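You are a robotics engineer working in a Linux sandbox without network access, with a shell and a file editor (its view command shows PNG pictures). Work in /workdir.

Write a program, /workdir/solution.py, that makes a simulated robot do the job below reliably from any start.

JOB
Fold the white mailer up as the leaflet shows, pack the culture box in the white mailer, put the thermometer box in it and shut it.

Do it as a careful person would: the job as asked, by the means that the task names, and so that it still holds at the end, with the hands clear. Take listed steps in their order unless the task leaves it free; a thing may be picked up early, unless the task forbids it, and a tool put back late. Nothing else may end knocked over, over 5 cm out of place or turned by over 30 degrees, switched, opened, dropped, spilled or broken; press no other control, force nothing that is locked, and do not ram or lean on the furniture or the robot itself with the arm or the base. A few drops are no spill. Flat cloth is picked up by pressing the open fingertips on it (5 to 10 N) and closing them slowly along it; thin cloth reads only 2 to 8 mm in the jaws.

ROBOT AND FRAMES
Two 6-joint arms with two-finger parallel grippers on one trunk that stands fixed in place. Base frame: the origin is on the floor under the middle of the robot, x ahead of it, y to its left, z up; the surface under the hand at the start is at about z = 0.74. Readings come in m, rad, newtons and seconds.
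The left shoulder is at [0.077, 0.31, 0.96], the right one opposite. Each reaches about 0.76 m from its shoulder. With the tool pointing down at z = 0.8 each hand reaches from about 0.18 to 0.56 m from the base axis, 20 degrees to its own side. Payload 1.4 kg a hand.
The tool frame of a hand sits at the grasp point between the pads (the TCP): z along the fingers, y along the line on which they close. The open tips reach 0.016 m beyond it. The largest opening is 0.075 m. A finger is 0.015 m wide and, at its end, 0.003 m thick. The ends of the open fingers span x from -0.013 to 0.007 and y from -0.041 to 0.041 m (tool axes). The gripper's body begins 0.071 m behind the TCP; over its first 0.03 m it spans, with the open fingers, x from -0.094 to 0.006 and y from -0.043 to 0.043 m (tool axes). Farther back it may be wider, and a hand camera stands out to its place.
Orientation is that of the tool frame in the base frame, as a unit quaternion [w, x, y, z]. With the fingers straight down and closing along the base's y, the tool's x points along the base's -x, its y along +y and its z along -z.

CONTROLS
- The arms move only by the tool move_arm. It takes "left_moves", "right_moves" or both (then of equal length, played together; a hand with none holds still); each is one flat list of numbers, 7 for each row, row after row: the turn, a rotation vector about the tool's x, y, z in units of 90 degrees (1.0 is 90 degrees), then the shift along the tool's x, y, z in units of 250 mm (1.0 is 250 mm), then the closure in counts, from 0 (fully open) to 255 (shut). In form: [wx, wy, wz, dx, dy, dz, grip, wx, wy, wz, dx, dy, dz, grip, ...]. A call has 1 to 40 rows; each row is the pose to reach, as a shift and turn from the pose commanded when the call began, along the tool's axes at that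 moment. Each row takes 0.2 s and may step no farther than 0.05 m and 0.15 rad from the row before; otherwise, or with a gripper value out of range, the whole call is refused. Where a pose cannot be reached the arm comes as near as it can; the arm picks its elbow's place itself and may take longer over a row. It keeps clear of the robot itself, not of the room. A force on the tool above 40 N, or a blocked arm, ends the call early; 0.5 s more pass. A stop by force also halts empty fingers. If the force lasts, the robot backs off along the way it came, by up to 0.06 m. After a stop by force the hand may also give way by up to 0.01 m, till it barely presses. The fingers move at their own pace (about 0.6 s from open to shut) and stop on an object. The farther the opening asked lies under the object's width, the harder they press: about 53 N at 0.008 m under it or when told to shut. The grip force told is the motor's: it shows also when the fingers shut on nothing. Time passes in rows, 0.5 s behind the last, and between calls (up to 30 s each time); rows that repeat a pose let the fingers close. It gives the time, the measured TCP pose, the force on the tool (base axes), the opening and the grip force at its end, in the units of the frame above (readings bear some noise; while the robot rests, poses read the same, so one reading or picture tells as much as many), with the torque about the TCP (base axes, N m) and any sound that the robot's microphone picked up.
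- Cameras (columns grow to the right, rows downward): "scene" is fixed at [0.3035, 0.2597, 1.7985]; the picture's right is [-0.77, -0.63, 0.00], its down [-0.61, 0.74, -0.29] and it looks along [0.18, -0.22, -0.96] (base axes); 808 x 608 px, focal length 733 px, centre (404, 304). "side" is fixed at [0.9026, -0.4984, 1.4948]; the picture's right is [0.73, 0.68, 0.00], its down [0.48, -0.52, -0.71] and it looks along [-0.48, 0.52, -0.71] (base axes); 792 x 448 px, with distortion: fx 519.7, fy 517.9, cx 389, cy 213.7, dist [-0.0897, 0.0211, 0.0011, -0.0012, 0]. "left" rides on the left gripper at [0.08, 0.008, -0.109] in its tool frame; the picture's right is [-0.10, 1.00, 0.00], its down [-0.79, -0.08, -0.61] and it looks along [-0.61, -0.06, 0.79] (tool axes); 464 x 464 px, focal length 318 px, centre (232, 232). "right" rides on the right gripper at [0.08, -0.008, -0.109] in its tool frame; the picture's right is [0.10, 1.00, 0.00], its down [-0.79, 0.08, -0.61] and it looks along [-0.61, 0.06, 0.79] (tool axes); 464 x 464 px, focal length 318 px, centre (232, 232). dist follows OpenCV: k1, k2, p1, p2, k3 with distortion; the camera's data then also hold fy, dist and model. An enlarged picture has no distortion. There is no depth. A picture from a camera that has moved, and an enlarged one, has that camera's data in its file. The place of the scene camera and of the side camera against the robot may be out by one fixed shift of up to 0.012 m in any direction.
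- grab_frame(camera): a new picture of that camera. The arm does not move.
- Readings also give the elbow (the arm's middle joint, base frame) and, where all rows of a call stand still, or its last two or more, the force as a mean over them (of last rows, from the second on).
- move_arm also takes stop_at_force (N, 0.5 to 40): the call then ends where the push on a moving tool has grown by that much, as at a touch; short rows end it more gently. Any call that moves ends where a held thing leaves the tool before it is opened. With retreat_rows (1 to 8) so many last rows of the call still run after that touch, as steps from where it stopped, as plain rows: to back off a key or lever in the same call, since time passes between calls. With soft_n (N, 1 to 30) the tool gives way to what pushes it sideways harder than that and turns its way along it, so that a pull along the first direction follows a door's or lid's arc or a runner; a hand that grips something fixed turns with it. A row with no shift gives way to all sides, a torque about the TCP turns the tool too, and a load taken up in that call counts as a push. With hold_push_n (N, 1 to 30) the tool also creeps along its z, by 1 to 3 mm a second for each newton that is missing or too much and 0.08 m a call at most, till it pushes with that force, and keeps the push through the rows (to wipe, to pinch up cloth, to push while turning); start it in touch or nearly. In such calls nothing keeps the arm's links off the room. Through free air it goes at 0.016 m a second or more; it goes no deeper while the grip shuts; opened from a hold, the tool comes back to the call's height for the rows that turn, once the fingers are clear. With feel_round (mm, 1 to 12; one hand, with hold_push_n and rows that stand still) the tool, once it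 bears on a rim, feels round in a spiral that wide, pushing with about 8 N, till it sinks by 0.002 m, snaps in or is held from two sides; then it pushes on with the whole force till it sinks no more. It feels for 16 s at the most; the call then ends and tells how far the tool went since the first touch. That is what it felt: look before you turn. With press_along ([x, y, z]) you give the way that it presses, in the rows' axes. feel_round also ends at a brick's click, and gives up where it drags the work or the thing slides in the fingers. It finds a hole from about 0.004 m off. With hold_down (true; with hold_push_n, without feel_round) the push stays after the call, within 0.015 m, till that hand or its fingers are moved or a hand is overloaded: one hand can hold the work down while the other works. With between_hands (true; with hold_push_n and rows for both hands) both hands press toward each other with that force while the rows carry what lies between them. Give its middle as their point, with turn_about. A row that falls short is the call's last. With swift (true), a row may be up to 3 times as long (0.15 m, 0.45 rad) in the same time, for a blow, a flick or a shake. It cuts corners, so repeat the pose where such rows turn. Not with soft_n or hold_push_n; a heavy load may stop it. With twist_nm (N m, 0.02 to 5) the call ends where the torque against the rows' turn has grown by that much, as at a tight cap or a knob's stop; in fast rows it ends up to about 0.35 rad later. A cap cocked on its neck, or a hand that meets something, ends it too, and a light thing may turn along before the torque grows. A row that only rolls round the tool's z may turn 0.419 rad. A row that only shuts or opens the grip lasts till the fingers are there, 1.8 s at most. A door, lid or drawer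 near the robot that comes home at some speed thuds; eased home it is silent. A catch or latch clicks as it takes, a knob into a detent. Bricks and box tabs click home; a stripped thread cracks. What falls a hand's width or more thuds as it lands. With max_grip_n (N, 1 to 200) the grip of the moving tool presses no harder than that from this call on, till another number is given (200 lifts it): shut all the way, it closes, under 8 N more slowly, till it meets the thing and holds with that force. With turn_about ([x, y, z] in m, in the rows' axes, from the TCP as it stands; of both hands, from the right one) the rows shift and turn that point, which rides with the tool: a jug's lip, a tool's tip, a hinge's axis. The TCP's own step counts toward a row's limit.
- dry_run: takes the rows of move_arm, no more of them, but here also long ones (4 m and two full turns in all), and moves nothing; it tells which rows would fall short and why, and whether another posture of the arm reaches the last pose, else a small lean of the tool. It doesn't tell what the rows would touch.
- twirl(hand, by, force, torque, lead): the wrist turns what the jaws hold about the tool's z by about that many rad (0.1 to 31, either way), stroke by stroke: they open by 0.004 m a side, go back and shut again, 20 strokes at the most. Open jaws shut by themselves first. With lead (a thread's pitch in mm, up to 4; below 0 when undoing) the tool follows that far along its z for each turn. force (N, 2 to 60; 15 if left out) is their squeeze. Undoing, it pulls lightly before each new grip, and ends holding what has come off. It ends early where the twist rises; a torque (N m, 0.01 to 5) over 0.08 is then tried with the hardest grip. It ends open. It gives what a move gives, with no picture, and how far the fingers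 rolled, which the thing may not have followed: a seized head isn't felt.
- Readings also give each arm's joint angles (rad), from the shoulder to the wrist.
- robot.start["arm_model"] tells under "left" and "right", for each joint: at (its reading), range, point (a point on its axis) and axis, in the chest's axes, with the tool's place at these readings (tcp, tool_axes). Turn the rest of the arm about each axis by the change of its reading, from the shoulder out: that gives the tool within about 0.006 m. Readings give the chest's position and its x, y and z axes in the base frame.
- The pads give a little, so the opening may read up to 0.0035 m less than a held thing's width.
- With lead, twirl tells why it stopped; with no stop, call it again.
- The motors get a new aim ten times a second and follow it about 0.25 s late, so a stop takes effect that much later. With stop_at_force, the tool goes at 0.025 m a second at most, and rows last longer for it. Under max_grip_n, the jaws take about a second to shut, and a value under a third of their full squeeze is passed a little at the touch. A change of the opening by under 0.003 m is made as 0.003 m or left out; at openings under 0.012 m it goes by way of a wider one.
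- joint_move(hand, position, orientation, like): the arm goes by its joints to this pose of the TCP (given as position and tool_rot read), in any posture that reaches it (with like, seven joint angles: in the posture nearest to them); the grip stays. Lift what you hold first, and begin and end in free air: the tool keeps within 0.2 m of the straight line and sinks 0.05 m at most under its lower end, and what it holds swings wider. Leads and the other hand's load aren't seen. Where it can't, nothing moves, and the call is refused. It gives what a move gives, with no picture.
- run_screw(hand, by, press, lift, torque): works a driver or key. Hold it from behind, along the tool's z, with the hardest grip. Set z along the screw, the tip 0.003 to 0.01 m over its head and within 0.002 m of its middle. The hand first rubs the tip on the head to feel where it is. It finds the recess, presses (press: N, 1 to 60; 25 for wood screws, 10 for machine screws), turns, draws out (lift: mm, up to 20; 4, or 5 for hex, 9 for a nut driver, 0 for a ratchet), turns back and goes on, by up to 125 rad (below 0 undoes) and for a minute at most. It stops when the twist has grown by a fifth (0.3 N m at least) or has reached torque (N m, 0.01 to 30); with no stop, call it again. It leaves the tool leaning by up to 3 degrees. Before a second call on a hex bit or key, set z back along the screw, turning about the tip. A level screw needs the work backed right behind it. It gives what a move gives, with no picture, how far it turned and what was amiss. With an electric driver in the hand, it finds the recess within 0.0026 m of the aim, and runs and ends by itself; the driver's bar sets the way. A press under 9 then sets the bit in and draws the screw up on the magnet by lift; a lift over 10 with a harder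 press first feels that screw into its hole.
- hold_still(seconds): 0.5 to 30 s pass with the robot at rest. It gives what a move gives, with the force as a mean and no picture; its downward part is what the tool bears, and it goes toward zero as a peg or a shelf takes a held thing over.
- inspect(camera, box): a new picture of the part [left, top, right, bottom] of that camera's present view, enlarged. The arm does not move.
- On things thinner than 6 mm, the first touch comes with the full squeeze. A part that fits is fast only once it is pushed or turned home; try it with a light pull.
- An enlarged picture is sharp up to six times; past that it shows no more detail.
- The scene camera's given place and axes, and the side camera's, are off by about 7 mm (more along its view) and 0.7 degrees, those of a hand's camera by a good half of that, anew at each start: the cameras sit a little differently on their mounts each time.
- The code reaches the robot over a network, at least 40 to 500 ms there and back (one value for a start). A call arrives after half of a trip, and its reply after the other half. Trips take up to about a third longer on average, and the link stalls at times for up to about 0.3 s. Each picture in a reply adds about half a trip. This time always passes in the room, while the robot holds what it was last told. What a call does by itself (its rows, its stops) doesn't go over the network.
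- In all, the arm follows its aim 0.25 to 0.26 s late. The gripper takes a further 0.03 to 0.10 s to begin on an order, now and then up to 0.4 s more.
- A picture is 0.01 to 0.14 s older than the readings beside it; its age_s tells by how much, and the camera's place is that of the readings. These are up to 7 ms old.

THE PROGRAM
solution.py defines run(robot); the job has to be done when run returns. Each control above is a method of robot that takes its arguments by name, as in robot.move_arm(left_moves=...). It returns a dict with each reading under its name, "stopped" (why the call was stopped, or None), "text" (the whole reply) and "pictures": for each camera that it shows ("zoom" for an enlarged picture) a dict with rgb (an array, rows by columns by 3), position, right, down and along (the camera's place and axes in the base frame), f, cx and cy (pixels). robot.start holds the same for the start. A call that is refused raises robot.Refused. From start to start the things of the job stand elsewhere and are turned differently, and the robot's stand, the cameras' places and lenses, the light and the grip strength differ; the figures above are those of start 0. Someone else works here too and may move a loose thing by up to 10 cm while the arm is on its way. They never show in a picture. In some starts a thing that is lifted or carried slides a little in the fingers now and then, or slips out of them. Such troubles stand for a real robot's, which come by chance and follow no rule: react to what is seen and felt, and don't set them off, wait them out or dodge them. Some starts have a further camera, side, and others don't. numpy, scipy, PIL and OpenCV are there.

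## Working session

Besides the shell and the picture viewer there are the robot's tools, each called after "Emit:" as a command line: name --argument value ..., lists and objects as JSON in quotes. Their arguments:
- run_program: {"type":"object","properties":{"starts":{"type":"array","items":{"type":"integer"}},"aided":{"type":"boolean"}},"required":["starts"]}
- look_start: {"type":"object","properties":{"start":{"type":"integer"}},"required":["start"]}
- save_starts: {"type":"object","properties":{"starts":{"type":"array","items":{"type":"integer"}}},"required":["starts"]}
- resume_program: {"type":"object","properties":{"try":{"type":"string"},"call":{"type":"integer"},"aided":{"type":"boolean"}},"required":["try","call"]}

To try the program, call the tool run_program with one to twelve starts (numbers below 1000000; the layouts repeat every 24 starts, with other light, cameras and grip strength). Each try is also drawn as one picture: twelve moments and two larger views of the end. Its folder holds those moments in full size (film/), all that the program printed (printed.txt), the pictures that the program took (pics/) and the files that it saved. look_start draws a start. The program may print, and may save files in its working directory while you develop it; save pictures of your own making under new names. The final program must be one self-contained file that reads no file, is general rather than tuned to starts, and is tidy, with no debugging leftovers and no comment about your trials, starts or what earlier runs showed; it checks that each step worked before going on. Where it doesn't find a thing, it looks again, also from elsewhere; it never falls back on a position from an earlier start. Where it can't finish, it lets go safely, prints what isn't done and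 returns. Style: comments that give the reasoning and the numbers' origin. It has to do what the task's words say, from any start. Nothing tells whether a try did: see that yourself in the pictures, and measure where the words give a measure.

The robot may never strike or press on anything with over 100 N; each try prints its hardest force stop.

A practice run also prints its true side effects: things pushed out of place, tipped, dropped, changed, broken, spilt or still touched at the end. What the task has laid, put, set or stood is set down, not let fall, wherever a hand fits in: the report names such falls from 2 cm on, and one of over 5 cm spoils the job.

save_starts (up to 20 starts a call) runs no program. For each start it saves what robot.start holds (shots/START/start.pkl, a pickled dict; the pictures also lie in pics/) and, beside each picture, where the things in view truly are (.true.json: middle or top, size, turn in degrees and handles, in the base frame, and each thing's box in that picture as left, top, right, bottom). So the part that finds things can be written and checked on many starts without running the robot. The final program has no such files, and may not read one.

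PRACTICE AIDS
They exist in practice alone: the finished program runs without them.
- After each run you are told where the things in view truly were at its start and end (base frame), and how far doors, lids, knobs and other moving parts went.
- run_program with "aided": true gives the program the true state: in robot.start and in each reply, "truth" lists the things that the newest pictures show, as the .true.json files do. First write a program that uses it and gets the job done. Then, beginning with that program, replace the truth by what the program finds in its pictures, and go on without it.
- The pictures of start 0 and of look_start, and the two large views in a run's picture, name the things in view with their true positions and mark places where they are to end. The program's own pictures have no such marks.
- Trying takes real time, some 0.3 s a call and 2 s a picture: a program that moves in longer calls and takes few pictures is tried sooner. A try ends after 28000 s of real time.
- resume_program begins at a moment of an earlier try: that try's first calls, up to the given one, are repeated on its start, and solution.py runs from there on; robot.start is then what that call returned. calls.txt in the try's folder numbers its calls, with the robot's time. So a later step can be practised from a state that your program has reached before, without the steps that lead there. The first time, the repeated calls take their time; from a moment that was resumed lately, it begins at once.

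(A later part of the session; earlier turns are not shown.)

```bash
cd /workdir; cat src/d_rig.py
```

```text
from c_shape import *


# ------------------------------------------------- where the hands truly are
def gravity_torques(hand, q):
    """Rough torques of the arm's own weight; they only serve to scale its sag."""
    t, pts, axes = forward(hand, q)
    masses = np.array([0, 1.4, 1.0, 0.45, 0.4, 0.6])
    centres = np.array([pts[0], (pts[1] + pts[2]) / 2, (pts[2] + pts[3]) / 2, (pts[3] + pts[4]) / 2, pts[5],
                        apply(t, [-0.044, 0, -0.09])])
    moments = np.cumsum((masses[:, None] * centres)[::-1], 0)[::-1] - np.cumsum(masses[::-1])[::-1, None] * pts
    return -9.81 * (moments[:, 1] * axes[:, 0] - moments[:, 0] * axes[:, 1])


class Arm:
    """The readings come from the motors. What lies between them and the true tool pose is
    fitted at each start: the joints' zero errors, sag and play, and the place of the arm's foot."""

    # zero errors (rad), sag (rad / N m), play (rad), foot (rad, m): typical values and their spread
    MEAN = np.r_[np.zeros(6), [0, 7e-4, 5e-4, 9e-3, 0.012, 0], [-0.0023, -0.0012, -5e-4, -9e-4, -0.0025, -0.0013],
                 [0, -0.015, 0, 0, 0, 0]]
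    SIGMA = np.r_[[0.02, 0.015, 0.02, 0.05, 0.04, 0.03], [1e-6, 5e-4, 1e-3, 5e-3, 8e-3, 1e-6], np.full(6, 8e-4),
                  [0.006, 0.01, 0.015, 0.025, 0.025, 0.005]]
    # How far a command has to lead each joint before friction lets it move (rad), as read in free air.
    FRICTION = np.array([0.0065, 0.027, 0.019, 0.024, 0.016, 0.012])
    # The joints' stiffness (N m / rad), from the forces read while pressing on the table.
    STIFFNESS = np.array([70, 75, 70, 12, 10, 8])

    def __init__(self, hand):
        self.hand = hand
        self.errors = self.MEAN.copy()
        self.mount = None
        self.friction = self.FRICTION.copy()
        self.droop = np.zeros(6)
        self.q = None
        self.heading = np.zeros(6)
        self.command = None
        self.goal = None
        self.lags = []
        self.opening = OPEN

    def foot(self, errors):
        shoulder = pose(None, LINES[self.hand][0][0])
        return shoulder @ twist(errors[18:]) @ inv(shoulder)

    def true_pose(self, q=None, heading=None, errors=None):
        q, heading = (self.q, self.heading) if q is None else (q, heading)
        e = self.errors if errors is None else errors
        bent = q + e[:6] + e[6:12] * gravity_torques(self.hand, q) + e[12:18] * heading
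        return self.foot(e) @ forward(self.hand, bent)[0]

    def motor_angles(self, t):
        """Motor angles that put the tool truly at t (play aside), and their margin to the limits."""
        e = self.errors
        q, margin = inverse(self.hand, inv(self.foot(e)) @ t)
        q = q - e[:6] - e[6:12] * gravity_torques(self.hand, q)
        return q, min(margin, (q - Q_MIN).min(), (Q_MAX - q).min())

    def shortfall(self):
        """The further force that would bring the fingertip from where it is to where it should be."""
        t, pts, axes = forward(self.hand, self.q)
        levers = np.cross(axes, apply(t, [0, self.goal.y, TIP_Z]) - pts)
        miss = self.goal.tip() - apply(self.true_pose(), [0, self.goal.y, TIP_Z])
        return np.linalg.solve(levers.T @ (levers / self.STIFFNESS[:, None]), miss)

    def calibrate(self, told_mount, fingers, views):
        """Fit the errors to camera poses that were measured on the blank."""
        def weight(information, floor):
            spread = np.linalg.inv(information + np.eye(6)) + np.diag(floor ** 2)
            return np.linalg.cholesky(np.linalg.inv(spread)).T

        # What the model leaves unexplained is about 2 mrad and 0.5 mm.
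        weights = [weight(v[3], np.array([0.002] * 3 + [0.0005] * 3)) for v in views]
        finger_weight = weight(fingers[1], np.array([0.002] * 3 + [0.0005] * 3))

        def misses(x):
            errors, mount = self.MEAN + x[:24] * self.SIGMA, told_mount @ twist(x[24:] * MOUNT_SIGMA)
            out = [x, finger_weight @ (x[24:] * MOUNT_SIGMA - fingers[0])]
            for (q, heading, seen, _), w in zip(views, weights):
                d = inv(seen) @ self.true_pose(q, heading, errors) @ mount
                out.append(w @ np.r_[rotvec(d[:3, :3]), d[:3, 3]])
            return np.concatenate(out)

        fit = least_squares(misses, np.zeros(30), loss="soft_l1", f_scale=2.5, max_nfev=25)
        self.errors = self.MEAN + fit.x[:24] * self.SIGMA
        self.mount = told_mount @ twist(fit.x[24:] * MOUNT_SIGMA)
        return np.sqrt(np.mean(fit.fun[36:] ** 2))


class Trouble(Exception):
    """A step went wrong; the text says how."""


class Aim:
    """What a hand is to do at one moment: its true pose, its opening, and the force (base
    axes) with which it pushes at a fingertip, which lies at this y of the tool."""

    def __init__(self, t, gap, push=0, y=0.0):
        self.t, self.gap, self.push, self.y = t, gap, np.zeros(3) + push, y

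    def tip(self):
        return apply(self.t, [0, self.y, TIP_Z])

    def towards(self, other, s):
        """Part of the way to another aim; the fingertip goes straight."""
        y = self.y + s * (other.y - self.y)
        r = blend(self.t, other.t, s)[:3, :3]
        tip = self.tip() + s * (other.tip() - self.tip())
        return Aim(pose(r, tip - r @ [0, y, TIP_Z]), self.gap + s * (other.gap - self.gap),
                   self.push + s * (other.push - self.push), y)

    def shifted(self, by):
        return Aim(pose(None, by) @ self.t, self.gap, y=self.y)

    def pushing(self, force):
        aim = copy.copy(self)
        aim.push = np.zeros(3) + force
        return aim


def through(start, aims, step=0.012):
    """One aim for each row of 0.2 s: at most step (m), and 6 rad or 600 N for each metre of it."""
    path = []
    for b in aims:
        a = path[-1] if path else start
        d, turned = apart(a.t, b.t)
        n = int(max(d, turned / 6, np.linalg.norm(b.push - a.push) / 600, abs(b.gap - a.gap) / 2) / step) + 1
        path += [a.towards(b, (i + 1) / n) for i in range(n)]
    return path


class Rig:
    """Both arms, driven along true poses with their errors and friction allowed for."""

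    def __init__(self, robot):
        self.robot = robot
        self.arms = {hand: Arm(hand) for hand in HANDS}
        self.reply = None
        self.grip_limit = 200
        self.clicks = 0
        self.carrying = self.jolted = False
        self.note(robot.start)
        for hand, arm in self.arms.items():
            arm.mount = inv(self.read_pose(hand)) @ Picture(robot.start["pictures"][hand]).told

    def read_pose(self, hand):
        w, x, y, z = self.reply[hand + "_tool_rot"]
        return pose(Rotation.from_quat([x, y, z, w]).as_matrix(), self.reply[hand + "_position"])

    def note(self, reply):
        self.reply = reply
        self.clicks += sum(line.count("click") for line in reply["text"].splitlines() if line.startswith("heard"))
        for hand, arm in self.arms.items():
            arm.q = np.array(reply[hand + "_joint angles"])[[0, 1, 3, 4, 5, 6]]
            arm.opening = reply[hand + "_gripper_width"]
        return reply

    def take_over(self, hand):
        """Rows count from the last command, which no reading tells: give one that is known."""
        arm = self.arms[hand]
        t = forward(hand, arm.q)[0]
        x, y, z, w = Rotation.from_matrix(t[:3, :3]).as_quat()
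        self.note(self.robot.joint_move(hand=hand, position=t[:3, 3].tolist(), orientation=[w, x, y, z],
                                        like=np.insert(arm.q, 2, 0).tolist()))
        self.resume(hand, t)

    def resume(self, hand, command=None):
        """Go on from where a hand is."""
        arm = self.arms[hand]
        arm.command, arm.heading = self.read_pose(hand) if command is None else command, np.zeros(6)
        arm.goal = Aim(arm.true_pose(), arm.goal.gap if arm.goal else OPEN)

    def commands(self, arm, path):
        """Joint commands for a path. The joints are springs with friction: each is led by its
        friction the way it moves, and by the twist that gives the wanted force."""
        mark, out = arm.motor_angles(arm.goal.t)[0], []
        for aim in path:
            q, margin = arm.motor_angles(aim.t)
            if margin < -0.03:
                raise Trouble("the %s hand cannot reach %s" % (arm.hand, np.round(aim.tip(), 3)))
            # A joint turns round only once the path has gone back by more than the readings' grain.
            moved = np.abs(q - mark) > np.where((q - mark) * arm.heading > 0, 0, 0.002)
            arm.heading = np.where(moved, np.sign(q - mark), arm.heading)
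            mark = np.where(moved, q, mark)
            lead = arm.heading * (arm.friction - arm.errors[12:18]) - arm.droop
            t, pts, axes = forward(arm.hand, q)
            lead += np.cross(axes, apply(t, [0, aim.y, TIP_Z]) - pts) @ aim.push / arm.STIFFNESS
            out.append(np.r_[np.clip(q + lead, Q_MIN + 0.002, Q_MAX - 0.002), aim.gap])
        arm.goal = path[-1]
        return out

    def follow(self, rest=1, **paths):
        """Move the named hands along their paths, together; rest more rows let them settle."""
        wanted = [self.commands(self.arms[hand], path) for hand, path in paths.items()]
        steps = [np.array([qs[min(k, len(qs) - 1)] for qs in wanted]) for k in range(max(map(len, wanted)) + rest)]
        while steps:
            steps = self.play(list(paths), steps)

    def play(self, hands, steps):
        """One call of move_arm for the first of these joint commands; returns those still to do."""
        arms = [self.arms[hand] for hand in hands]
        last = np.array([np.r_[inverse(arm.hand, arm.command)[0], q[6]] for arm, q in zip(arms, steps[0])])
        rows = []
        for step in steps:
            # Rows are put in where a step would pass the robot's limits of 0.05 m and 0.15 rad.
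            gaps = [apart(forward(hand, a)[0], forward(hand, b)[0]) for hand, a, b in zip(hands, last, step)]
            n = max(max(int(d / 0.046), int(a / 0.14)) for d, a in gaps) + 1
            rows += [last + (step - last) * (i + 1) / n for i in range(n)]
            last = step
        moves = {}
        for k, arm in enumerate(arms):
            numbers = []
            for row in rows[:40]:
                t = forward(arm.hand, row[k])[0]
                d = inv(arm.command) @ t
                numbers += [*(rotvec(d[:3, :3]) / (np.pi / 2)), *(d[:3, 3] / 0.25), round(255 * np.clip(1 - row[k, 6] / OPEN, 0, 1))]
            moves[arm.hand + "_moves"] = [float(v) for v in numbers]
            arm.command = t
        reply = self.note(self.robot.move_arm(**moves, max_grip_n=self.grip_limit))
        trouble = reply["stopped"] or next((key for key in reply if "out of reach" in key), None)
        if not trouble:
            return rows[40:]
        # After a stop or a row that fell short, the command is no longer the one that was sent.
        self.jolted = True
        for arm in arms:
            arm.command = self.read_pose(arm.hand)
        row = re.search(r"row (\d+)", trouble)
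        if "held thing" in trouble and row and not self.carrying:
            # A flap that slides off a pad counts as a lost load, which it is not.
            return rows[int(row.group(1)):]
        for hand in hands:
            self.resume(hand) if "now the measured one" in trouble else self.take_over(hand)
        raise Trouble(trouble)

    def go(self, hand, *aims, step=0.012, rest=1):
        self.follow(rest, **{hand: through(self.arms[hand].goal, aims, step)})

    def swing(self, hand, target, start=None, step=0.035):
        """A path to an aim that is straight in the joints, for long ways through free air."""
        arm = self.arms[hand]
        start = start or arm.goal
        a, b = arm.motor_angles(start.t)[0], arm.motor_angles(target.t)[0]
        n = max(int(np.abs(b - a).max() / (3 * step)), int(apart(start.t, target.t)[0] / step)) + 1
        return [Aim(arm.true_pose(a + (b - a) * (i + 1) / n, 0), target.gap) for i in range(n - 1)] + [target]

    def learn_friction(self, hand):
        """After a move through free air, each joint trails its command by its friction and droop."""
        arm = self.arms[hand]
        arm.lags.append((arm.heading, inverse(hand, arm.command)[0] - arm.q))
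        headings, lags = (np.array(v) for v in zip(*arm.lags))
        for i in range(6):
            rows = np.r_[np.c_[headings[:, i], -np.ones(len(lags))], np.eye(2)]
            arm.friction[i], arm.droop[i] = np.linalg.lstsq(rows, np.r_[lags[:, i], arm.FRICTION[i], 0], rcond=None)[0]

    def hand_picture(self, hand):
        arm = self.arms[hand]
        pic = Picture(self.robot.grab_frame(camera=hand)["pictures"][hand])
        pic.pose = arm.true_pose() @ arm.mount
        pic.hide([apply(arm.true_pose(), p) for p in hand_parts(arm.opening)[:9]], 6)
        return pic

    def body(self, hand):
        """Convex pieces that cover a hand and its arm."""
        arm = self.arms[hand]
        t = arm.true_pose()
        pts = apply(arm.foot(arm.errors), forward(hand, arm.q)[1])
        ball = 0.05 * np.concatenate([np.eye(3), -np.eye(3), box_corners(*[(-0.577, 0.577)] * 3)])
        links = [np.concatenate([pts[i] + ball, pts[i + 1] + ball]) for i in (1, 2, 3)]
        return [apply(t, p) for p in hand_parts(arm.opening)] + links
```

```bash
cd /workdir; cat src/f_moves.py src/h_lid.py
```

```text
from e_survey import *


# ------------------------------------------------------ moves at the mailer
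# Places are given in mm in the mailer's frame and for its right half (x > 0), which
# the right hand serves; with side = -1 they are mirrored for the left hand.
HAND_AT = {1: "right", -1: "left"}
PRESS = (0, 0, -20)


def attitude(side, lean, bearing, roll):
    """Tool axes in the mailer's frame, from degrees. The hand leans towards its own side
    (bearing 0) or the front (90); its camera faces the front (roll 0) or the middle (90)."""
    lean, bearing, roll = np.radians([lean, bearing, roll])
    axis = [np.sin(bearing), side * np.cos(bearing), 0]
    return turn(axis, lean) @ turn(EZ, -side * roll) @ frame(-EZ, -EY)


def of(panel, side):
    """The name of a panel on one side."""
    return panel if panel in PANELS else (panel, side)


class Mover(Survey):
    def pictures(self):
        """The mailer as the scene camera and both hands see it."""
        corners = [apply(t, np.c_[PANELS[name][3], 0 * PANELS[name][3][:, 0]])
                   for name, t in panel_poses(self.base, self.angles).items()]
        pics = [self.scene_picture(np.concatenate(corners), 25)]
        for hand, other in (HANDS, HANDS[::-1]):
            pics.append(self.hand_picture(hand))
            pics[-1].hide(self.body(other), 6)
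        return pics

    def look(self, *searches):
        """Measure the mailer anew. Each search is (crease, least, most degrees) for a crease
        that has been worked on; the rest is followed up from where it was."""
        shape = fit_shape(self.pictures(), self.base, self.angles, (20, 12, 6, 3, 3))
        for search in searches:
            shape = shape.searched(*search)
        self.base, self.angles = shape.base, shape.angles
        return shape

    def at(self, side, point, posture, gap=0, finger=0, push=(0, 0, 0)):
        """An aim with a fingertip at point. finger 0 is the middle between the tips, 1 the
        finger that is nearer the mailer's middle at roll 0, and -1 the other."""
        mirror = np.array([side, 1, 1])
        r = attitude(side, *posture) if np.ndim(posture) == 1 else posture
        y = side * finger * 0.522 * gap / 1000
        tip = mirror * np.asarray(point, float) / 1000
        return Aim(self.base @ pose(r, tip - r @ [0, y, TIP_Z]), gap / 1000, self.base[:3, :3] @ (mirror * push), y)

    def tip_at(self, hand):
        """Where the fingertip that a hand works with is, in the mailer's frame (m)."""
        arm = self.arms[hand]
        return apply(inv(self.base) @ arm.true_pose(), [0, arm.goal.y, TIP_Z])

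    def arc(self, side, panel, creases, keys, finger=0):
        """Aims that keep a fingertip behind a panel while creases fold.

        Each key is (angle, place, posture, opening, push), with place and push as they would be
        in the flat blank; a push of one number is square to the panel.
        """
        keys = np.array([np.hstack([*key[1:4], key[4] * (1 if np.ndim(key[4]) else EZ), key[0]]) for key in keys], float)
        mirror, aims = np.array([side, 1, 1]), []
        for a, b in zip(keys, keys[1:]):
            n = int(np.abs(b - a)[10:].sum() / 8) + 1
            for k in (a + (b - a) * i / n for i in range(bool(aims), n + 1)):
                angles = {**self.angles, **{of(crease, side): np.radians(v) for crease, v in zip(creases, k[10:])}}
                t = panel_poses(np.eye(4), angles)[of(panel, side)]
                aims.append(self.at(side, 1000 * mirror * apply(t, mirror * k[:3] / 1000), k[3:6], k[6], finger,
                                    mirror * (t[:3, :3] @ (mirror * k[7:10]))))
                aims[-1].angles, aims[-1].axes = angles, self.base[:3, :3] @ t[:3, :3]
        return aims

    def sweep(self, side, aims, most=6, backer=None):
        """Push along an arc. The arm gives 5 mm for each newton, so after every few aims the
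        push is corrected, by most newtons at most, for what the fingertip lags behind; while
        it lags by over 5 mm, the arc waits for it. A backer is a hand that holds the work and
        has to push back as hard. Returns the last lag (m)."""
        hand, extra = HAND_AT[side], np.zeros(3)
        arm = self.arms[hand]
        for k in list(range(0, len(aims), 2)) + [len(aims) - 1]:
            part = aims[k:k + 2]
            axes = part[-1].axes
            for _ in range(3):
                paths = {hand: through(arm.goal, [aim.pushing(aim.push + aim.axes @ extra) for aim in part])}
                if backer:
                    paths[backer] = [self.arms[backer].goal.pushing(-aim.push * [0.8, 0.8, 0]) for aim in paths[hand]]
                self.follow(**paths)
                self.trace(hand, axes)
                spent = np.linalg.norm(extra) > 0.95 * most
                extra += 0.6 * axes.T @ arm.shortfall()
                extra *= min(1, most / (np.linalg.norm(extra) + 1e-9))
                lag = axes[:, 2] @ (arm.goal.tip() - apply(self.base, self.tip_at(hand)))
                if lag < 0.005 or spent:
                    break
                part = part[-1:]
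        return lag

    def ready(self, side):
        """Where a hand waits: beside the mailer, clear of all its flaps."""
        return self.at(side, (240, -45, 170), (45, 10, -10), 75)

    def travel(self, side, *aims):
        """Through free air by way of these aims."""
        hand, path = HAND_AT[side], []
        for aim in aims:
            path += self.swing(hand, aim, path[-1] if path else None)
        self.follow(0, **{hand: path})

    def backed(self, aim, by):
        """An aim drawn back along its fingers."""
        return aim.shifted(-by / 1000 * aim.t[:3, 2])

    def hold(self, side, point, posture, height=80, gap=0):
        """Press a flat panel to the table."""
        aim = self.at(side, point, posture, gap)
        self.travel(side, self.aside(side, self.backed(aim, height)), self.backed(aim, height))
        self.go(HAND_AT[side], self.backed(aim, 12), step=0.02, rest=0)
        self.go(HAND_AT[side], aim, aim.pushing(PRESS), step=0.007)
        # A call is stopped at 40 N; short of that, the harder the better.
        push = 20 + np.clip(32 - self.reply[HAND_AT[side] + "_force"][2], -8, 15)
        self.go(HAND_AT[side], aim.pushing(-push * EZ))

    def leave(self, side, height=80):
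        """Draw a hand back along its fingers and take it aside."""
        hand = HAND_AT[side]
        aim = self.arms[hand].goal.pushing(0)
        self.go(hand, aim, self.backed(aim, height), step=0.02, rest=0)
        self.travel(side, self.aside(side, self.arms[hand].goal), self.ready(side))

    def aside(self, side, aim):
        """An aim moved up and out of the mailer, where the hand can turn without meeting the lid."""
        x, y, z = 1000 * apply(inv(self.base), aim.tip())
        aim = aim.shifted(self.base[:3, :3] @ [side * max(0, 150 - side * x), 0, max(0, 110 - z)] / 1000)
        while self.margin(side, aim) < min(0.08, self.margin(side, self.ready(side)) - 0.01):
            aim = aim.towards(self.ready(side), 0.15)
        return aim

    def margin(self, side, aim):
        return self.arms[HAND_AT[side]].motor_angles(aim.t)[1]

    def crack(self, side, point, outward, span, lean, roll, to=40):
        """Break a crease of the flat blank with one hand.

        Nothing fits under flat board. So one fingertip presses at point, just inside the
        crease, and the other closes on the flap's edge. The hand then rolls about the first
        tip, and the second pad lifts the edge by friction.
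        """
        hand = HAND_AT[side]
        outward = np.array([side * outward[0], outward[1], 0])
        upright = attitude(side, lean, 90 * abs(outward[0]), roll)
        finger = -side * np.sign(upright[:, 1] @ outward)

        def pinch(degrees, gap, squeeze=0, push=(0, 0, -22)):
            rolled = turn(np.cross(outward, EZ), np.radians(degrees)) @ upright
            aim = self.at(side, (*point, 3), rolled, gap, finger, push)
            aim.gap -= squeeze / 1000
            return aim

        # Rolled by -3.5 degrees, the outer tip is down on the table, 3 mm under the inner one.
        start = pinch(-3.5, 75).pushing(0)
        self.travel(side, start.shifted(0.07 * EZ))
        self.go(hand, start.shifted(0.01 * EZ), step=0.02, rest=2)
        self.go(hand, start, pinch(-3.5, 75, push=(0, 0, -8)), step=0.005)
        # The edge takes about 2.5 N to lift and the inner tip slips at 11 N (friction is 0.5).
        self.grip_limit = 9
        gap = span / 1.044 - 1.5
        self.go(hand, pinch(-3.5, gap, push=(0, 0, -8)), rest=3)
        self.go(hand, pinch(-3.5, gap), pinch(-3.5, gap, 12), rest=2)
        gap = 1000 * self.arms[hand].opening
        # The edge comes 3 mm nearer to the inner tip as it rises.
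        self.go(hand, pinch(-3.5, gap, 12), pinch(3, gap, 12), step=0.002, rest=0)
        self.go(hand, pinch(to, gap - 3, 12), step=0.008)
        self.rep(hand, "rolled "+self.ang(*self.watch))
        self.grip_limit = 200
        self.go(hand, pinch(to, 75), pinch(to, 75).pushing(0), pinch(to / 2, 75).shifted(0.04 * EZ),
                start.shifted(0.08 * EZ), step=0.016, rest=0)
from g_fold import *


class Closer(Folder):
    def pinch_wing(self, side):
        """Fold a wing flat against the lid, and keep it there."""
        hand, posture = HAND_AT[side], (70, 0, -90)
        rest = np.degrees(self.angles["wing", side])
        keys = [(rest - 22, (130, 164, -3), posture, 75, 0), (rest, (129, 164, -3), posture, 75, 1.5),
                (60, (127, 164, -2), posture, 75, 3.5), (100, (126, 164, -1), posture, 60, 4),
                (125, (123, 164, 0), posture, 34, 2), (150, (120, 164, 0), posture, 21, 0)]
        aims = self.arc(side, "wing", ["wing"], [keys[0]] + [key for key in keys[1:] if key[0] >= rest], 1)
        self.travel(side, self.backed(aims[0], 50))
        self.go(hand, aims[0])
        self.sweep(side, aims, 2)
        self.rep(hand, self.ang(*self.watch))
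        self.expect("wing", side, 172)
        self.go(hand, self.at(side, (66, 58, 104), posture), rest=3)
        self.rep(hand, self.ang(*self.watch))

    def leave_wing(self, side):
        posture = (70, 0, -90)
        keys = [(172, (120, 164, 0), posture, 9, 0), (125, (123, 164, 0), posture, 40, 0), (95, (126, 164, -2), posture, 56, 0),
                (70, (126, 164, -12), posture, 62, 0)]
        self.go(HAND_AT[side], *self.arc(side, "wing", ["wing"], keys, 1), step=0.016, rest=0)
        self.expect("wing", side, 90)
        self.leave(side, 40)

    def fold_tuck(self):
        posture = (73, 0, -90)
        around = self.at(-1, (77, 56, 101), posture, 44)
        self.travel(-1, self.backed(around, 90))
        self.go("left", around, step=0.016)
        self.go("left", self.at(-1, (77, 61.5, 101), posture), rest=3)
        # The light mailer has gone along to where the fingers met.
        self.base = self.base @ pose(None, (self.tip_at("left")[1] - FRONT_Y) * EY)
        self.rep("left", "pinch")
        rest = np.degrees(self.angles["tuck"])
        place, posture = (-12, 291, -4), (42, 0, -90)
        keys = [(rest - 22, place, (55, 6, -90), 0, 0), (rest, place, (55, 6, -90), 0, 1), (18, place, (54, 14, -90), 0, 5),
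                (30, place, (52, 14, -90), 12, 5),
                (55, place, (46, 0, -90), 48, 5), (90, (-12, 288, -3), posture, 56, 5), (125, (-12, 282, -1), posture, 36, 3),
                (150, (-12, 280, 0), posture, 23, 0)]
        aims = self.arc(1, "tuck", ["tuck"], [keys[0]] + [key for key in keys[1:] if key[0] >= rest], 1)
        self.travel(1, aims[0].shifted(self.base[:3, :3] @ (0.14, 0, 0.01)))
        self.go("right", aims[0], step=0.02, rest=0)
        self.sweep(1, aims, 4, "left")
        self.expect("tuck", 1, 172)
        self.follow(8, right=[self.at(1, (-12, 59, 150), posture)], left=[self.arms["left"].goal.pushing(0)])
        self.rep("right", self.ang(*self.watch))
        self.peek("tuck over")
        keys = [(172, keys[-1][1], posture, 9, 0), (125, keys[-2][1], posture, 42, 0), (85, (-12, 284, -8), posture, 58, 0)]
        self.go("right", *self.arc(1, "tuck", ["tuck"], keys, 1), step=0.016, rest=0)
        self.expect("tuck", 1, 98)
        self.leave(1, 20)
        self.go("left", around, rest=1)
        self.leave(-1, 90)
        self.look(("tuck", 0, 120))

    def fold_wing(self, side):
        self.hold_front(-side)
        self.pinch_wing(side)
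        self.leave_wing(side)
        self.leave_front(-side)
        self.look((("wing", side), 0, 120))

    def over_corner(self, lid, tuck, along, down, push=0, lift=0):
        """The right hand's rear fingertip on the lid, along mm from its hinge, and the front
        one on the tuck, down mm from its crease; without down, the fingers are open and level."""
        angles = {**self.angles, "lid": np.radians(lid), "tuck": np.radians(tuck)}
        poses = panel_poses(np.eye(4), angles)
        rear = 1000 * apply(poses["lid"], np.array([-5, 124.5 + along, -lift]) / 1000)
        span = 1000 * apply(poses["tuck"], np.array([-5, 244.1 + down, 0]) / 1000) - rear if down else -78.3 * EY
        posture = turn(EX, np.arctan2(-span[2], -span[1])) @ attitude(1, 27, 0, -90)
        aim = self.at(1, rear, posture, np.linalg.norm(span) / 1.044, -1, push * poses["lid"][:3, 2])
        aim.angles, aim.axes = angles, self.base[:3, :3] @ poses["lid"][:3, :3]
        return aim

    def shut_lid(self):
        brace = self.at(-1, (101, -3, 67), (29, 0, 35))
        self.travel(-1, self.backed(brace, 50))
        self.go("left", self.backed(brace, 8), rest=3)
        self.go("left", brace, brace.pushing(self.base[:3, :3] @ (3.5, 0, -24)), step=0.008)
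        self.rep("left", "brace")
        rest = np.degrees(self.angles["tuck"])
        start = self.over_corner(0, rest, 96, 0, lift=10)
        self.travel(1, self.backed(start, 70))
        self.go("right", start)
        self.sweep(1, [self.over_corner(lid, rest, 96, 0, min(2.4, 0.12 * lid)) for lid in range(0, 46, 7)], 1.5)
        self.grip_limit = 12
        self.sweep(1, [self.over_corner(*key, 1.5) for key in [
            (43, rest - 15, 92, 36), (43, rest, 88, 35), (43, 107, 86, 35), (44, 114, 86, 35), (50, 114, 86, 35), (56, 114, 86, 35),
            (62, 114, 86, 34), (68, 112, 87, 33)]], 2)
        self.peek("tuck in")
        self.grip_limit = 200
        self.sweep(1, [self.over_corner(*key) for key in [(70, 90, 90, 22, 2.5), (72, 90, 94, 0, 2.5), (78, 90, 98, 0, 3), (84, 90, 100, 0, 3),
                                                          (90, 90, 102, 0, 4)]], 3)
        for force in (8, 15, 25):
            self.go("right", self.over_corner(90, 90, 102, 0, force))
            self.rep("right", self.ang(*self.watch))
        self.go("right", self.over_corner(90, 90, 102, 0), self.over_corner(90, 90, 102, 0, lift=25), step=0.006)
        self.rep("right", self.ang(*self.watch))
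        self.expect("lid", 1, 90)
        self.expect("tuck", 1, 90)
        self.leave(1, 40)
        self.leave(-1, 40)
        self.look(("lid", 30, 92))
```

```bash
cd /workdir; cat src/g_fold.py src/x.py src/dev.py
```

```text
from f_moves import *


class Folder(Mover):
    def expect(self, crease, side, degrees):
        self.angles[of(crease, side)] = np.radians(degrees)

    def hold_front(self, side):
        hand, posture = HAND_AT[side], (33, 0, -90)
        aim = self.at(side, (48, -64, 22), posture, 36)
        self.travel(side, self.backed(aim, 75))
        self.go(hand, aim, step=0.016)
        aim = self.at(side, (48, -61.5, 22), posture)
        self.go(hand, aim, rest=2)
        self.go(hand, aim.pushing(PRESS))
        self.rep(hand, "holding")
        self.expect("front", side, 90)

    def leave_front(self, side):
        aim = self.at(side, (48, -62, 22), (33, 0, -90), 24)
        self.go(HAND_AT[side], self.arms[HAND_AT[side]].goal.pushing(0), aim, rest=1)
        self.leave(side, 75)

    def raise_front(self):
        self.crack(1, (70, -51), (0, -1), 73.7, 18, -90, 42)
        self.expect("front", 1, 20)
        self.travel(1, self.ready(1))
        self.look(("front", 0, 45))
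        self.hold(-1, (35, 30, 3), (35, -5, 0))
        rest = np.degrees(self.angles["front"])
        low, high = (26, 40, -90), (24, 35, -90)
        keys = [(rest, (55, -135, -17), low, 75, 0), (rest + 2, (55, -115, -11), low, 75, (0, 2, 0.5)),
                (35, (55, -107, -14), low, 75, (0, 2, 2)), (55, (55, -106, -7), low, 75, (0, 1, 3.5)),
                (75, (55, -112, -1), low, 75, 4.5), (100, (55, -113, -2), high, 75, 5), (130, (55, -113, -2), high, 75, 5),
                (145, (55, -113, -1), high, 75, 9), (162, (55, -114, -1), high, 75, 20)]
        aims = self.arc(1, "front", ["front"], keys, 1)
        self.travel(1, aims[0].shifted(0.05 * EZ))
        self.go("right", aims[0])
        self.sweep(1, aims)
        self.peek("front over")
        keys = [keys[-1], (140, (55, -113, -1), high, 75, 3), (90, (55, -113, -4), high, 75, 0),
                (75, (55, -150, -8), high, 75, 0)]
        self.go("right", *self.arc(1, "front", ["front"], keys, 1), step=0.02, rest=0)
        self.expect("front", 1, 86)
        self.leave(1, 20)
        self.leave(-1)
        self.look(("front", 0, 110), (("front ear", 1), -60, 20), (("front ear", -1), -60, 20))

    def raise_back(self):
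        self.look()
        self.crack(1, (79, 197), (1, 0), 67.5, 39, 0, 38)
        self.expect("wing", 1, 20)
        self.travel(1, self.ready(1))
        self.look((("wing", 1), 0, 45))
        self.hold(-1, (40, -18, 3), (20, 0, -90))
        keys = [(0, (172, 196, 5), (57, 15, 0), 0, 0), (2, (132, 196, 0), (57, 15, 0), 0, 0), (13, (118, 192, -12), (66, 15, 0), 0, 1),
                (35, (90, 185, -14), (76, 15, 15), 0, 1.2), (55, (82, 170, -9), (78, 3, 35), 0, 1.6),
                (70, (80, 160, -6), (72, -7, 55), 0, 2), (82, (76, 156, -5), (69, -10, 58), 0, 2.2)]
        aims = self.arc(1, "back", ["back"], keys)
        self.travel(1, aims[0].shifted(0.06 * EZ))
        self.go("right", aims[0])
        self.sweep(1, aims, 3)
        slack = (36, (88, 183, -14), (76, 13, 18), 0, 0)
        self.go("right", *self.arc(1, "back", ["back"], keys[:3:-1] + [slack]), step=0.02)
        self.expect("back", 1, 45)
        self.go("left", self.arms["left"].goal.pushing((0, 0, 0)), self.at(-1, (85, -18, 60), (20, 0, -90)), step=0.02, rest=0)
        self.hold(-1, (196, -10, 3), (25, 20, 60), 50)
        keys = [slack] + keys[4:] + [(110, (72, 146, -5), (52, -28, 60), 0, 2.8), (135, (70, 118, -3), (36, -30, 60), 0, 4.5),
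                                     (145, (70, 114, -3), (32, -30, 60), 0, 9), (162, (70, 114, -2), (28, -30, 60), 0, 20)]
        self.sweep(1, self.arc(1, "back", ["back"], keys), 3)
        self.peek("back over")
        keys = [keys[-1], keys[-3][:4] + (2,), keys[-4][:4] + (1,), (95, (76, 150, -6), (62, -15, 60), 0, 0), (86, (110, 150, -10), (60, -3, 50), 0, 0),
                (82, (180, 150, -14), (50, 15, 30), 0, 0)]
        self.go("right", *self.arc(1, "back", ["back"], keys), step=0.02, rest=0)
        self.expect("back", 1, 82)
        self.leave(1, 30)
        self.leave(-1)
        self.look(("back", 0, 110), ("lid", -20, 40), (("back ear", 1), -60, 20), (("back ear", -1), -60, 20))

    def fold_ear(self, side, ear):
        way = 1 if ear == "back ear" else -1
        rest = np.degrees(self.angles[ear, side])
        postures = {-1: [(25, 45, -80), (38, 22, -84), (45, 14, -86), (46, 8, -86), (45, 2, -88), (41, -5, -94)],
                    1: [(58, 0, -4), (60, -2, -8), (60, 8, -10), (60, 29, -7), (43, 62, -32), (51, 65, -30)]}[way]
        keys = [(a, (x, 84 * way, -6), posture, 0, push) for a, x, posture, push in zip(
            (min(rest, 0) - 11, 10, 50, 90, 130, 161), (152, 146, 145, 145, 145, 145), postures, (0, 0.8, 1.3, 1.6, 1.7, 2))]
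        aims = self.arc(side, ear, [ear], keys)
        self.travel(side, self.backed(aims[0], 35).shifted(0.025 * EZ))
        self.go(HAND_AT[side], aims[0])
        self.sweep(side, aims, 2)
        self.rep(HAND_AT[side], self.ang(*self.watch))
        back = [keys[-1], keys[-2][:4] + (0.7,), keys[-3][:4] + (0,), (60,) + keys[2][1:4] + (0,)]
        self.go(HAND_AT[side], *self.arc(side, ear, [ear], back), step=0.02, rest=0)
        self.expect(ear, side, 85)
        self.leave(side, 50)

    def fold_ears(self, side):
        self.hold_front(-side)
        for ear in ("front ear", "back ear"):
            self.fold_ear(side, ear)
        self.leave_front(-side)
        self.look((("front ear", side), -30, 110), (("back ear", side), -30, 110))

    def right_wall(self, side, wall):
        rest = np.degrees(self.angles[wall])
        if wall == "back":
            place = (130, 188, -6)
            keys = [(rest - 7, place, (70, 15, 10), 0, 0), (rest, place, (69, 10, 10), 0, 0.2), (95, place, (66, 0, 10), 0, 0.8)]
        else:
            place, posture = (86, -104, -6), (36, 25, -90)
            keys = [(rest - 14, place, posture, 0, 0), (rest, place, posture, 0, 0.5), (95, place, posture, 0, 2.5)]
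        aims = self.arc(side, "wing" if wall == "back" else wall, [wall], keys)
        start = self.backed(aims[0], 50)
        self.travel(side, start)
        self.go(HAND_AT[side], aims[0])
        self.sweep(side, aims, 1.5)
        self.go(HAND_AT[side], aims[1].pushing(0), start, step=0.016, rest=0)
        self.expect(wall, side, 85)
        self.travel(side, self.aside(side, start), self.ready(side))

    def fold_side(self, side):
        hand = HAND_AT[side]
        self.crack(side, (167, -5), (1, 0), 68, 24, 0, 33)
        self.expect("inner", side, 13)
        self.travel(side, self.ready(side))
        self.look((("inner", side), 0, 40))
        self.hold_front(-side)
        low, creases = (54, 16, 0), ["outer", "top", "inner"]
        entry = self.at(side, (255, -15, 7), low)
        self.travel(side, entry.shifted(0.06 * EZ))
        self.go(hand, entry, self.at(side, (226, -15, 6), low), step=0.008)
        near, far = (192, -18, -1), (215, -18, -1)
        keys = [((0, 0, 14), (219, -16, -6), low, 0, 0.3), ((15, 10, 30), (215, -18, -1), (52, 19, 0), 0, 1),
                ((50, 8, 26), (205, -18, -1), (47, 23, 0), 0, 1.2), ((86, 8, 25), near, (42, 28, 0), 0, 2),
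                ((90, 18, 32), near, (40, 30, 0), 20, (1, 0, 4.5)), ((90, 45, 33), near, (36, 37, 0), 48, (1, 0, 4.5)),
                ((88, 88, 33), near, (29, 52, 0), 48, (0.5, 0, 4)), ((88, 92, 38), far, (28, 62, 0), 56, 2.2)]
        self.sweep(side, self.arc(side, "inner", creases, keys, 1), 2)
        self.clicks = 0
        self.grip_limit = 25
        keys = [keys[-1], ((89, 92, 55), far, (27, 74, 0), 39, 1), ((89, 92, 70), far, (26, 90, 0), 24, 0)]
        self.go(hand, *self.arc(side, "inner", creases, keys, 1), step=0.008)
        shut = self.at(side, (100, -18, 25), (26, 90, 0))
        self.grip_limit = 200
        self.go(hand, shut.pushing(3 * EZ), rest=4)
        self.rep(hand, self.ang(*self.watch))
        self.grip_limit = 10
        self.go(hand, shut, rest=3)
        for depth in (0.003, 0.007, 0.011):
            if self.clicks < 2:
                self.go(hand, shut.shifted(-depth * EZ).pushing(-13 * EZ), step=0.008)
                self.rep(hand, self.ang(*self.watch))
        self.go(hand, shut.shifted(-0.005 * EZ), rest=0)
        self.grip_limit = 200
        self.go(hand, Aim(shut.t, 0.03), rest=1)
        self.expect("outer", side, 90)
        self.expect("top", side, 80)
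        self.expect("inner", side, 99)
        self.go(hand, self.arms[hand].goal.shifted(0.06 * EZ), step=0.02, rest=0)
        if self.clicks < 2:
            aim = self.at(side, (98, -8, 67), (12, 30, -90))
            self.travel(side, self.backed(aim, 25))
            self.go(hand, self.backed(aim, 6), aim)
            for force in (7, 15, 25):
                if self.clicks < 2:
                    self.go(hand, aim.pushing(-force * EZ))
            self.go(hand, aim, self.backed(aim, 30), rest=0)
        self.travel(side, self.aside(side, self.arms[hand].goal), self.ready(side))
        self.leave_front(-side)
        self.look((("outer", side), 0, 100))
"""experiment helpers (M frame in mm)"""
from h_lid import *
import dev, clear, sys, pickle
def short(k): return k if isinstance(k,str) else {'front ear':'fe','back ear':'be'}.get(k[0],k[0][0])+'RL'[k[1]<0]
D=np.radians
NAME={'front':'front wall','back':'back wall','lid':'lid','tuck':'tuck flap'}
for s_,w_ in ((1,'right'),(-1,'left')):
    NAME.update({('outer',s_):w_+' outer wall',('top',s_):w_+' wall top',('inner',s_):w_+' inner wall',('front ear',s_):w_+' front ear',('back ear',s_):w_+' back ear',('wing',s_):w_+' lid wing'})
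class Dev:
    cams=('scene',); fake=False; clicks=0; carrying=False; jolted=False
    def where(j,h,y=None): a=j.arms[h]; return apply(inv(j.base)@a.true_pose(),[0,a.goal.y if y is None else y,TIP_Z])*1000
    def rep(j,h,label,y=None): j.fake or print(label,h[0],j.where(h,y),'miss',j.where(h,y)-apply(inv(j.base),j.arms[h].goal.tip())*1000,'F',j.base[:3,:3].T@np.array(j.reply[h+'_force']),'w',round(j.reply[h+'_gripper_width']*1000,1),j.reply[h+'_grip_force'])
    def snap(j,label,cams=('side',),**k): dev.snap(j,label,cams=cams,**k)
    def refind(j):
        pic=j.scene_picture(apply(j.base,RIM),40); j.base,s=place_blank(pic,j.base,(40,30,20,12,6,3,3)); print('base',j.base[:2,3]*1000,np.degrees(np.arctan2(j.base[1,0],j.base[0,0])).round(1),round(s,2))
    watch=(); verbose=False
    def trace(j,h,axes):
        if j.fake or not j.watch or not j.verbose: return
        a=j.arms[h]; print('   ',j.ang(*j.watch),'push',axes.T@a.goal.push,'miss',1000*axes.T@(apply(a.true_pose(),[0,a.goal.y,TIP_Z])-a.goal.tip()),'F',-axes.T@j.reply[h+'_force'])
    def true_angles(j):
        T=dev.truth(j); return {k:D(T[n]['now']) for k,n in NAME.items() if n in T and 'now' in T[n]}
    def pictures(j): j._pics=super().pictures(); return j._pics
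    def look(j,*searches,label=None):
        label=label or sys._getframe(1).f_code.co_name+str(sys._getframe(1).f_lineno)
        if j.fake: return j.flush(label)
        b0,A0=j.base,dict(j.angles); pics=j.pictures(); T={}
        for r in j.robot.recent[-3:]: T.update({t['name'].replace('white mailer','').strip():t for t in r.get('truth') or []})
        TA={k:D(T[n]['now']) for k,n in NAME.items() if n in T and 'now' in T[n]}
        j.pictures=lambda:pics; shape=super().look(*searches); del j.pictures
        j.robot.npic+=1; pickle.dump((label,[dev.pack(p) for p in pics],b0,A0,searches,TA),open(f'look_{j.robot.npic:03d}.pkl','wb'))
        ims=[cv2.resize(p.rgb[...,::-1],(int(464*p.rgb.shape[1]/p.rgb.shape[0]),464),interpolation=cv2.INTER_AREA) for p in pics]; im=np.hstack(ims); cv2.putText(im,label,(8,30),0,1,(0,255,255),2); cv2.imwrite(f'look_{j.robot.npic:03d}.jpg',im)
        d=inv(b0)@j.base
        print(label,f'| {shape.share():.2f} moved {d[0,3]*1000:.0f},{d[1,3]*1000:.0f},{np.degrees(d[1,0]):.1f}',' '.join(short(k)+f'={np.degrees(v):.0f}'+(f'({np.degrees(TA[k]):.0f}!)' if abs(TA.get(k,v)-v)>D(3) else '') for k,v in j.angles.items() if abs(v)>D(3) or abs(TA.get(k,0))>D(3)))
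        if j.use_truth: j.angles.update(TA)
        return shape
    use_truth=True; near={}; tips=False
    def flush(j,label=''):
        print('--',label,'; '.join(f'{k[0]}={v[0]*1000:.0f}({v[1]} {v[2]} {v[3]})' for k,v in j.near.items() if j.tips or not k[1])); j.near.clear()
    def peek(j,label=''):
        if j.fake: return j.flush(label)
        j.snap(label,j.cams,r=.22)
        for h in HANDS:
            if 0<np.linalg.norm(j.arms[h].goal.push)<15: j.rep(h,'    ')
    def ang(j,*names):
        if j.fake: return ''
        T=dev.truth(j); m=T.get('')
        return ' '.join(f"{''.join(w[0] for w in n.split())}={T[n]['now'] if n in T else '?'}" for n in names)+(f" @{m['centre'][0]},{m['centre'][1]},{m['yaw']:.0f}" if m else '')
    def follow(j,rest=1,**paths):
        n=max(len(p) for p in paths.values()); worst=(9,); near={}; reach=(9,)
        for k in list(range(0,n,1 if j.fake else 3))+[n-1]:
            a={h:(paths[h][min(k,len(paths[h])-1)] if h in paths else j.arms[h].goal) for h in HANDS}
            worst=min(worst,clear.hands(j.arms['left'],a['left'].t,a['left'].gap,j.arms['right'],a['right'].t,a['right'].gap)+(k,))
            for h in paths:
                worst=min(worst,clear.trunk(j.arms[h],a[h].t,a[h].gap)+(k,)); reach=min(reach,(j.arms[h].motor_angles(a[h].t)[1],h,k))
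            if j.fake:
                A=next((x.angles for x in a.values() if hasattr(x,'angles')),j.angles)
                for h in HANDS:
                    if h in paths or A is not j.angles:
                        for name,(d,part) in [*clear.mailer(a[h].t,a[h].gap,j.base,A,True).items(),*[(n,(d,l.upper())) for n,(d,l) in clear.links(j.arms[h],a[h].t,j.base,A).items()]]:
                            key=h[0]+':'+clear.nm(name)+'*'*part.isupper()
                            if d<near.get(key,(.005,))[0]: near[key]=(d,part,k,' '.join(f'{short(c)}{np.degrees(a):.0f}' for c,a in A.items() if abs(a-j.angles.get(c,0))>.01))
        who=j.robot.n+1 if not j.fake else __import__('sys')._getframe(2).f_code.co_name+str(__import__('sys')._getframe(2).f_lineno)
        if worst[0]<0.005: print('!! clearance',round(worst[0]*1000),worst[1:],'of',n,'call',who)
        if reach[0]<(.15 if j.fake else 0.05): print('!! reach',round(reach[0],2),reach[1:],'of',n,'call',who)
        if not j.fake:
            was=j.jolted; j.jolted=False; lag=lambda:{h:np.round(1000*(j.arms[h].command[:3,3]-j.read_pose(h)[:3,3])) for h in HANDS if h not in paths}; l0=lag(); f0={h:j.reply[h+'_force'] for h in l0}
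            try: return super().follow(rest,**paths)
            finally:
                if j.jolted and l0: print('   other hand lag',l0,'->',lag(),'force',f0,'->',{h:j.reply[h+'_force'] for h in l0})
                j.jolted|=was
        for k,v in near.items():
            key=(k,'tip' in v[1])
            if v[0]<j.near.get(key,(9,))[0]: j.near[key]=(v[0],v[1],who,v[3])
        j.rows+=n+rest+3
        for h,p in paths.items():
            arm=j.arms[h]; arm.goal=p[-1].towards(p[-1],0); arm.q=arm.motor_angles(arm.goal.t)[0]; arm.opening=max(arm.goal.gap,abs(arm.goal.y)/.522)
            j.reply[h+'_grip_force']=10 if .001<arm.goal.gap<.066 else 0
_through=through
def through_dev(start,aims,step=0.012):
    path=[]; last=start
    for b in aims:
        seg=_through(last,[b],step); A=getattr(last,'angles',None) or getattr(b,'angles',None); last=b
        if hasattr(b,'angles'):
            for i,x in enumerate(seg): x.angles={k:A.get(k,0)+(v-A.get(k,0))*(i+1)/len(seg) for k,v in b.angles.items()}
        path+=seg
    return path
for m_ in ('d_rig','f_moves','g_fold','h_lid'): sys.modules[m_].through=through_dev
class X(Dev,Closer): pass
def load(robot,run,name,cls=X):
    j=dev.load(cls,robot,run,name); j.start_no=dev.start_no(); return j
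def offline(run,name,cls=X):
    import pickle,glob
    n,d=pickle.load(open(glob.glob(f'/workdir/runs/{run}*/ck_{name}.pkl')[0],'rb')); j=cls.__new__(cls); j.__dict__.update(d); return j
def fake(x=.39,y=0,yaw=-90,**A):
    from plan import ang
    j=offline('022','survey'); j.fake=True; j.rows=0; j.reply={**{h+'_grip_force':0 for h in HANDS},**{h+'_force':[0,0,25] for h in HANDS}}; j.base=pose(turn(EZ,D(yaw)),[x,y,TABLE]); j.angles={**dict.fromkeys(CREASES,0.),**ang(**A)}
    for s,h in HAND_AT.items():
        a=j.arms[h]; a.errors=Arm.MEAN.copy(); a.errors[18:]=0; a.goal=j.ready(s); a.q=a.motor_angles(a.goal.t)[0]
    return j
"""Development harness: counts calls, checkpoints, truth logging, labelled snapshots."""
import pickle, os, glob, re, numpy as np, cv2
np.set_printoptions(precision=1,suppress=True,linewidth=200)
class Proxy:
    def __init__(s,robot,n=0): s._r=robot; s.n=n; s.start=robot.start; s.Refused=robot.Refused; s.last=robot.start; s.npic=0; s.recent=[]
    def __getattr__(s,k):
        f=getattr(s._r,k)
        def call(**a):
            s.n+=1; r=f(**a); s.last=r; s.recent=s.recent[-3:]+[r]
            if r.get('stopped'): print('call',s.n,'STOPPED',r['stopped'])
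            extra=[l for l in r['text'].split('\n') if not re.match(r'(t:|stops so far|stopped in|(left|right) joints allow|(left|right)_[a-z_ ]+:|chest|taken|[\d.]+ times)',l)]
            if extra: print('call',s.n,'TEXT',extra)
            return r
        return call
def save(job,name):
    r=job.robot; d={k:v for k,v in job.__dict__.items() if k not in('robot','reply')}
    pickle.dump((r.n,d),open(f'ck_{name}.pkl','wb')); print('checkpoint',name,'call',r.n,'t',job.reply['t'])
def load(cls,robot,run,name):
    n,d=pickle.load(open(glob.glob(f'/workdir/runs/{run}*/ck_{name}.pkl')[0],'rb'))
    job=cls.__new__(cls); job.__dict__.update(d); job.robot=Proxy(robot,n); job.reply=robot.start
    return job
def truth(job):
    return {t['name'].replace('white mailer','').strip():t for t in job.robot.last.get('truth',[]) or []}
def angles(job,label=''):
    T=truth(job); m=T.get('')
    print(label,'|',(m['centre'],m['yaw'],m['tilt']) if m else None,' '.join(f"{''.join(w[0] for w in n.split())+('k' if n=='tuck flap' else '')}={t['now']:.0f}" for n,t in sorted(T.items()) if 'now' in t and abs(t['now'])>0.6))
def snap(job,label,centre=None,r=0.2,cams=('side',)):
    from c_see import Picture, apply, box_corners
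    c=job.base[:3,3]+[0,0,0.04] if centre is None else np.array(centre)
    for cam in cams:
        if cam in('left','right'): im=job.robot.grab_frame(camera=cam)['pictures'][cam]['rgb']
        else:
            if cam=='side': d=pickle.load(open(f"/workdir/shots/{job.start_no}/start.pkl",'rb'))['pictures']['side']; p=Picture(d)
            else: p=job.scene
            u=p.project(c); k=r*p.f/np.linalg.norm(p.pose[:3,3]-c); h,w=p.hidden.shape
            b=[max(0,u[0]-k),max(0,u[1]-k*h/w),min(w,u[0]+k),min(h,u[1]+k*h/w)]
            im=job.robot.inspect(camera=cam,box=[int(v) for v in b])['pictures']['zoom']['rgb']
        im=im[...,::-1].copy(); cv2.putText(im,label,(8,30),0,1,(0,255,255),2)
        job.robot.npic+=1; cv2.imwrite(f'snap_{job.robot.npic:03d}.jpg',im)
    angles(job,label)
def start_no(): return int(re.search(r'start(\d+)',os.getcwd()).group(1))
def pack(p):
    import copy; q=copy.copy(p); q.rgb=cv2.imencode('.png',p.rgb)[1]; q.hidden=cv2.imencode('.png',p.hidden)[1]; q.blue=None; return q
def unpack(q):
    q.rgb=cv2.imdecode(q.rgb,-1); q.hidden=cv2.imdecode(q.hidden,-1); q.blue=cv2.GaussianBlur(q.rgb[...,2].astype(np.float32),(0,0),.7); return q
```

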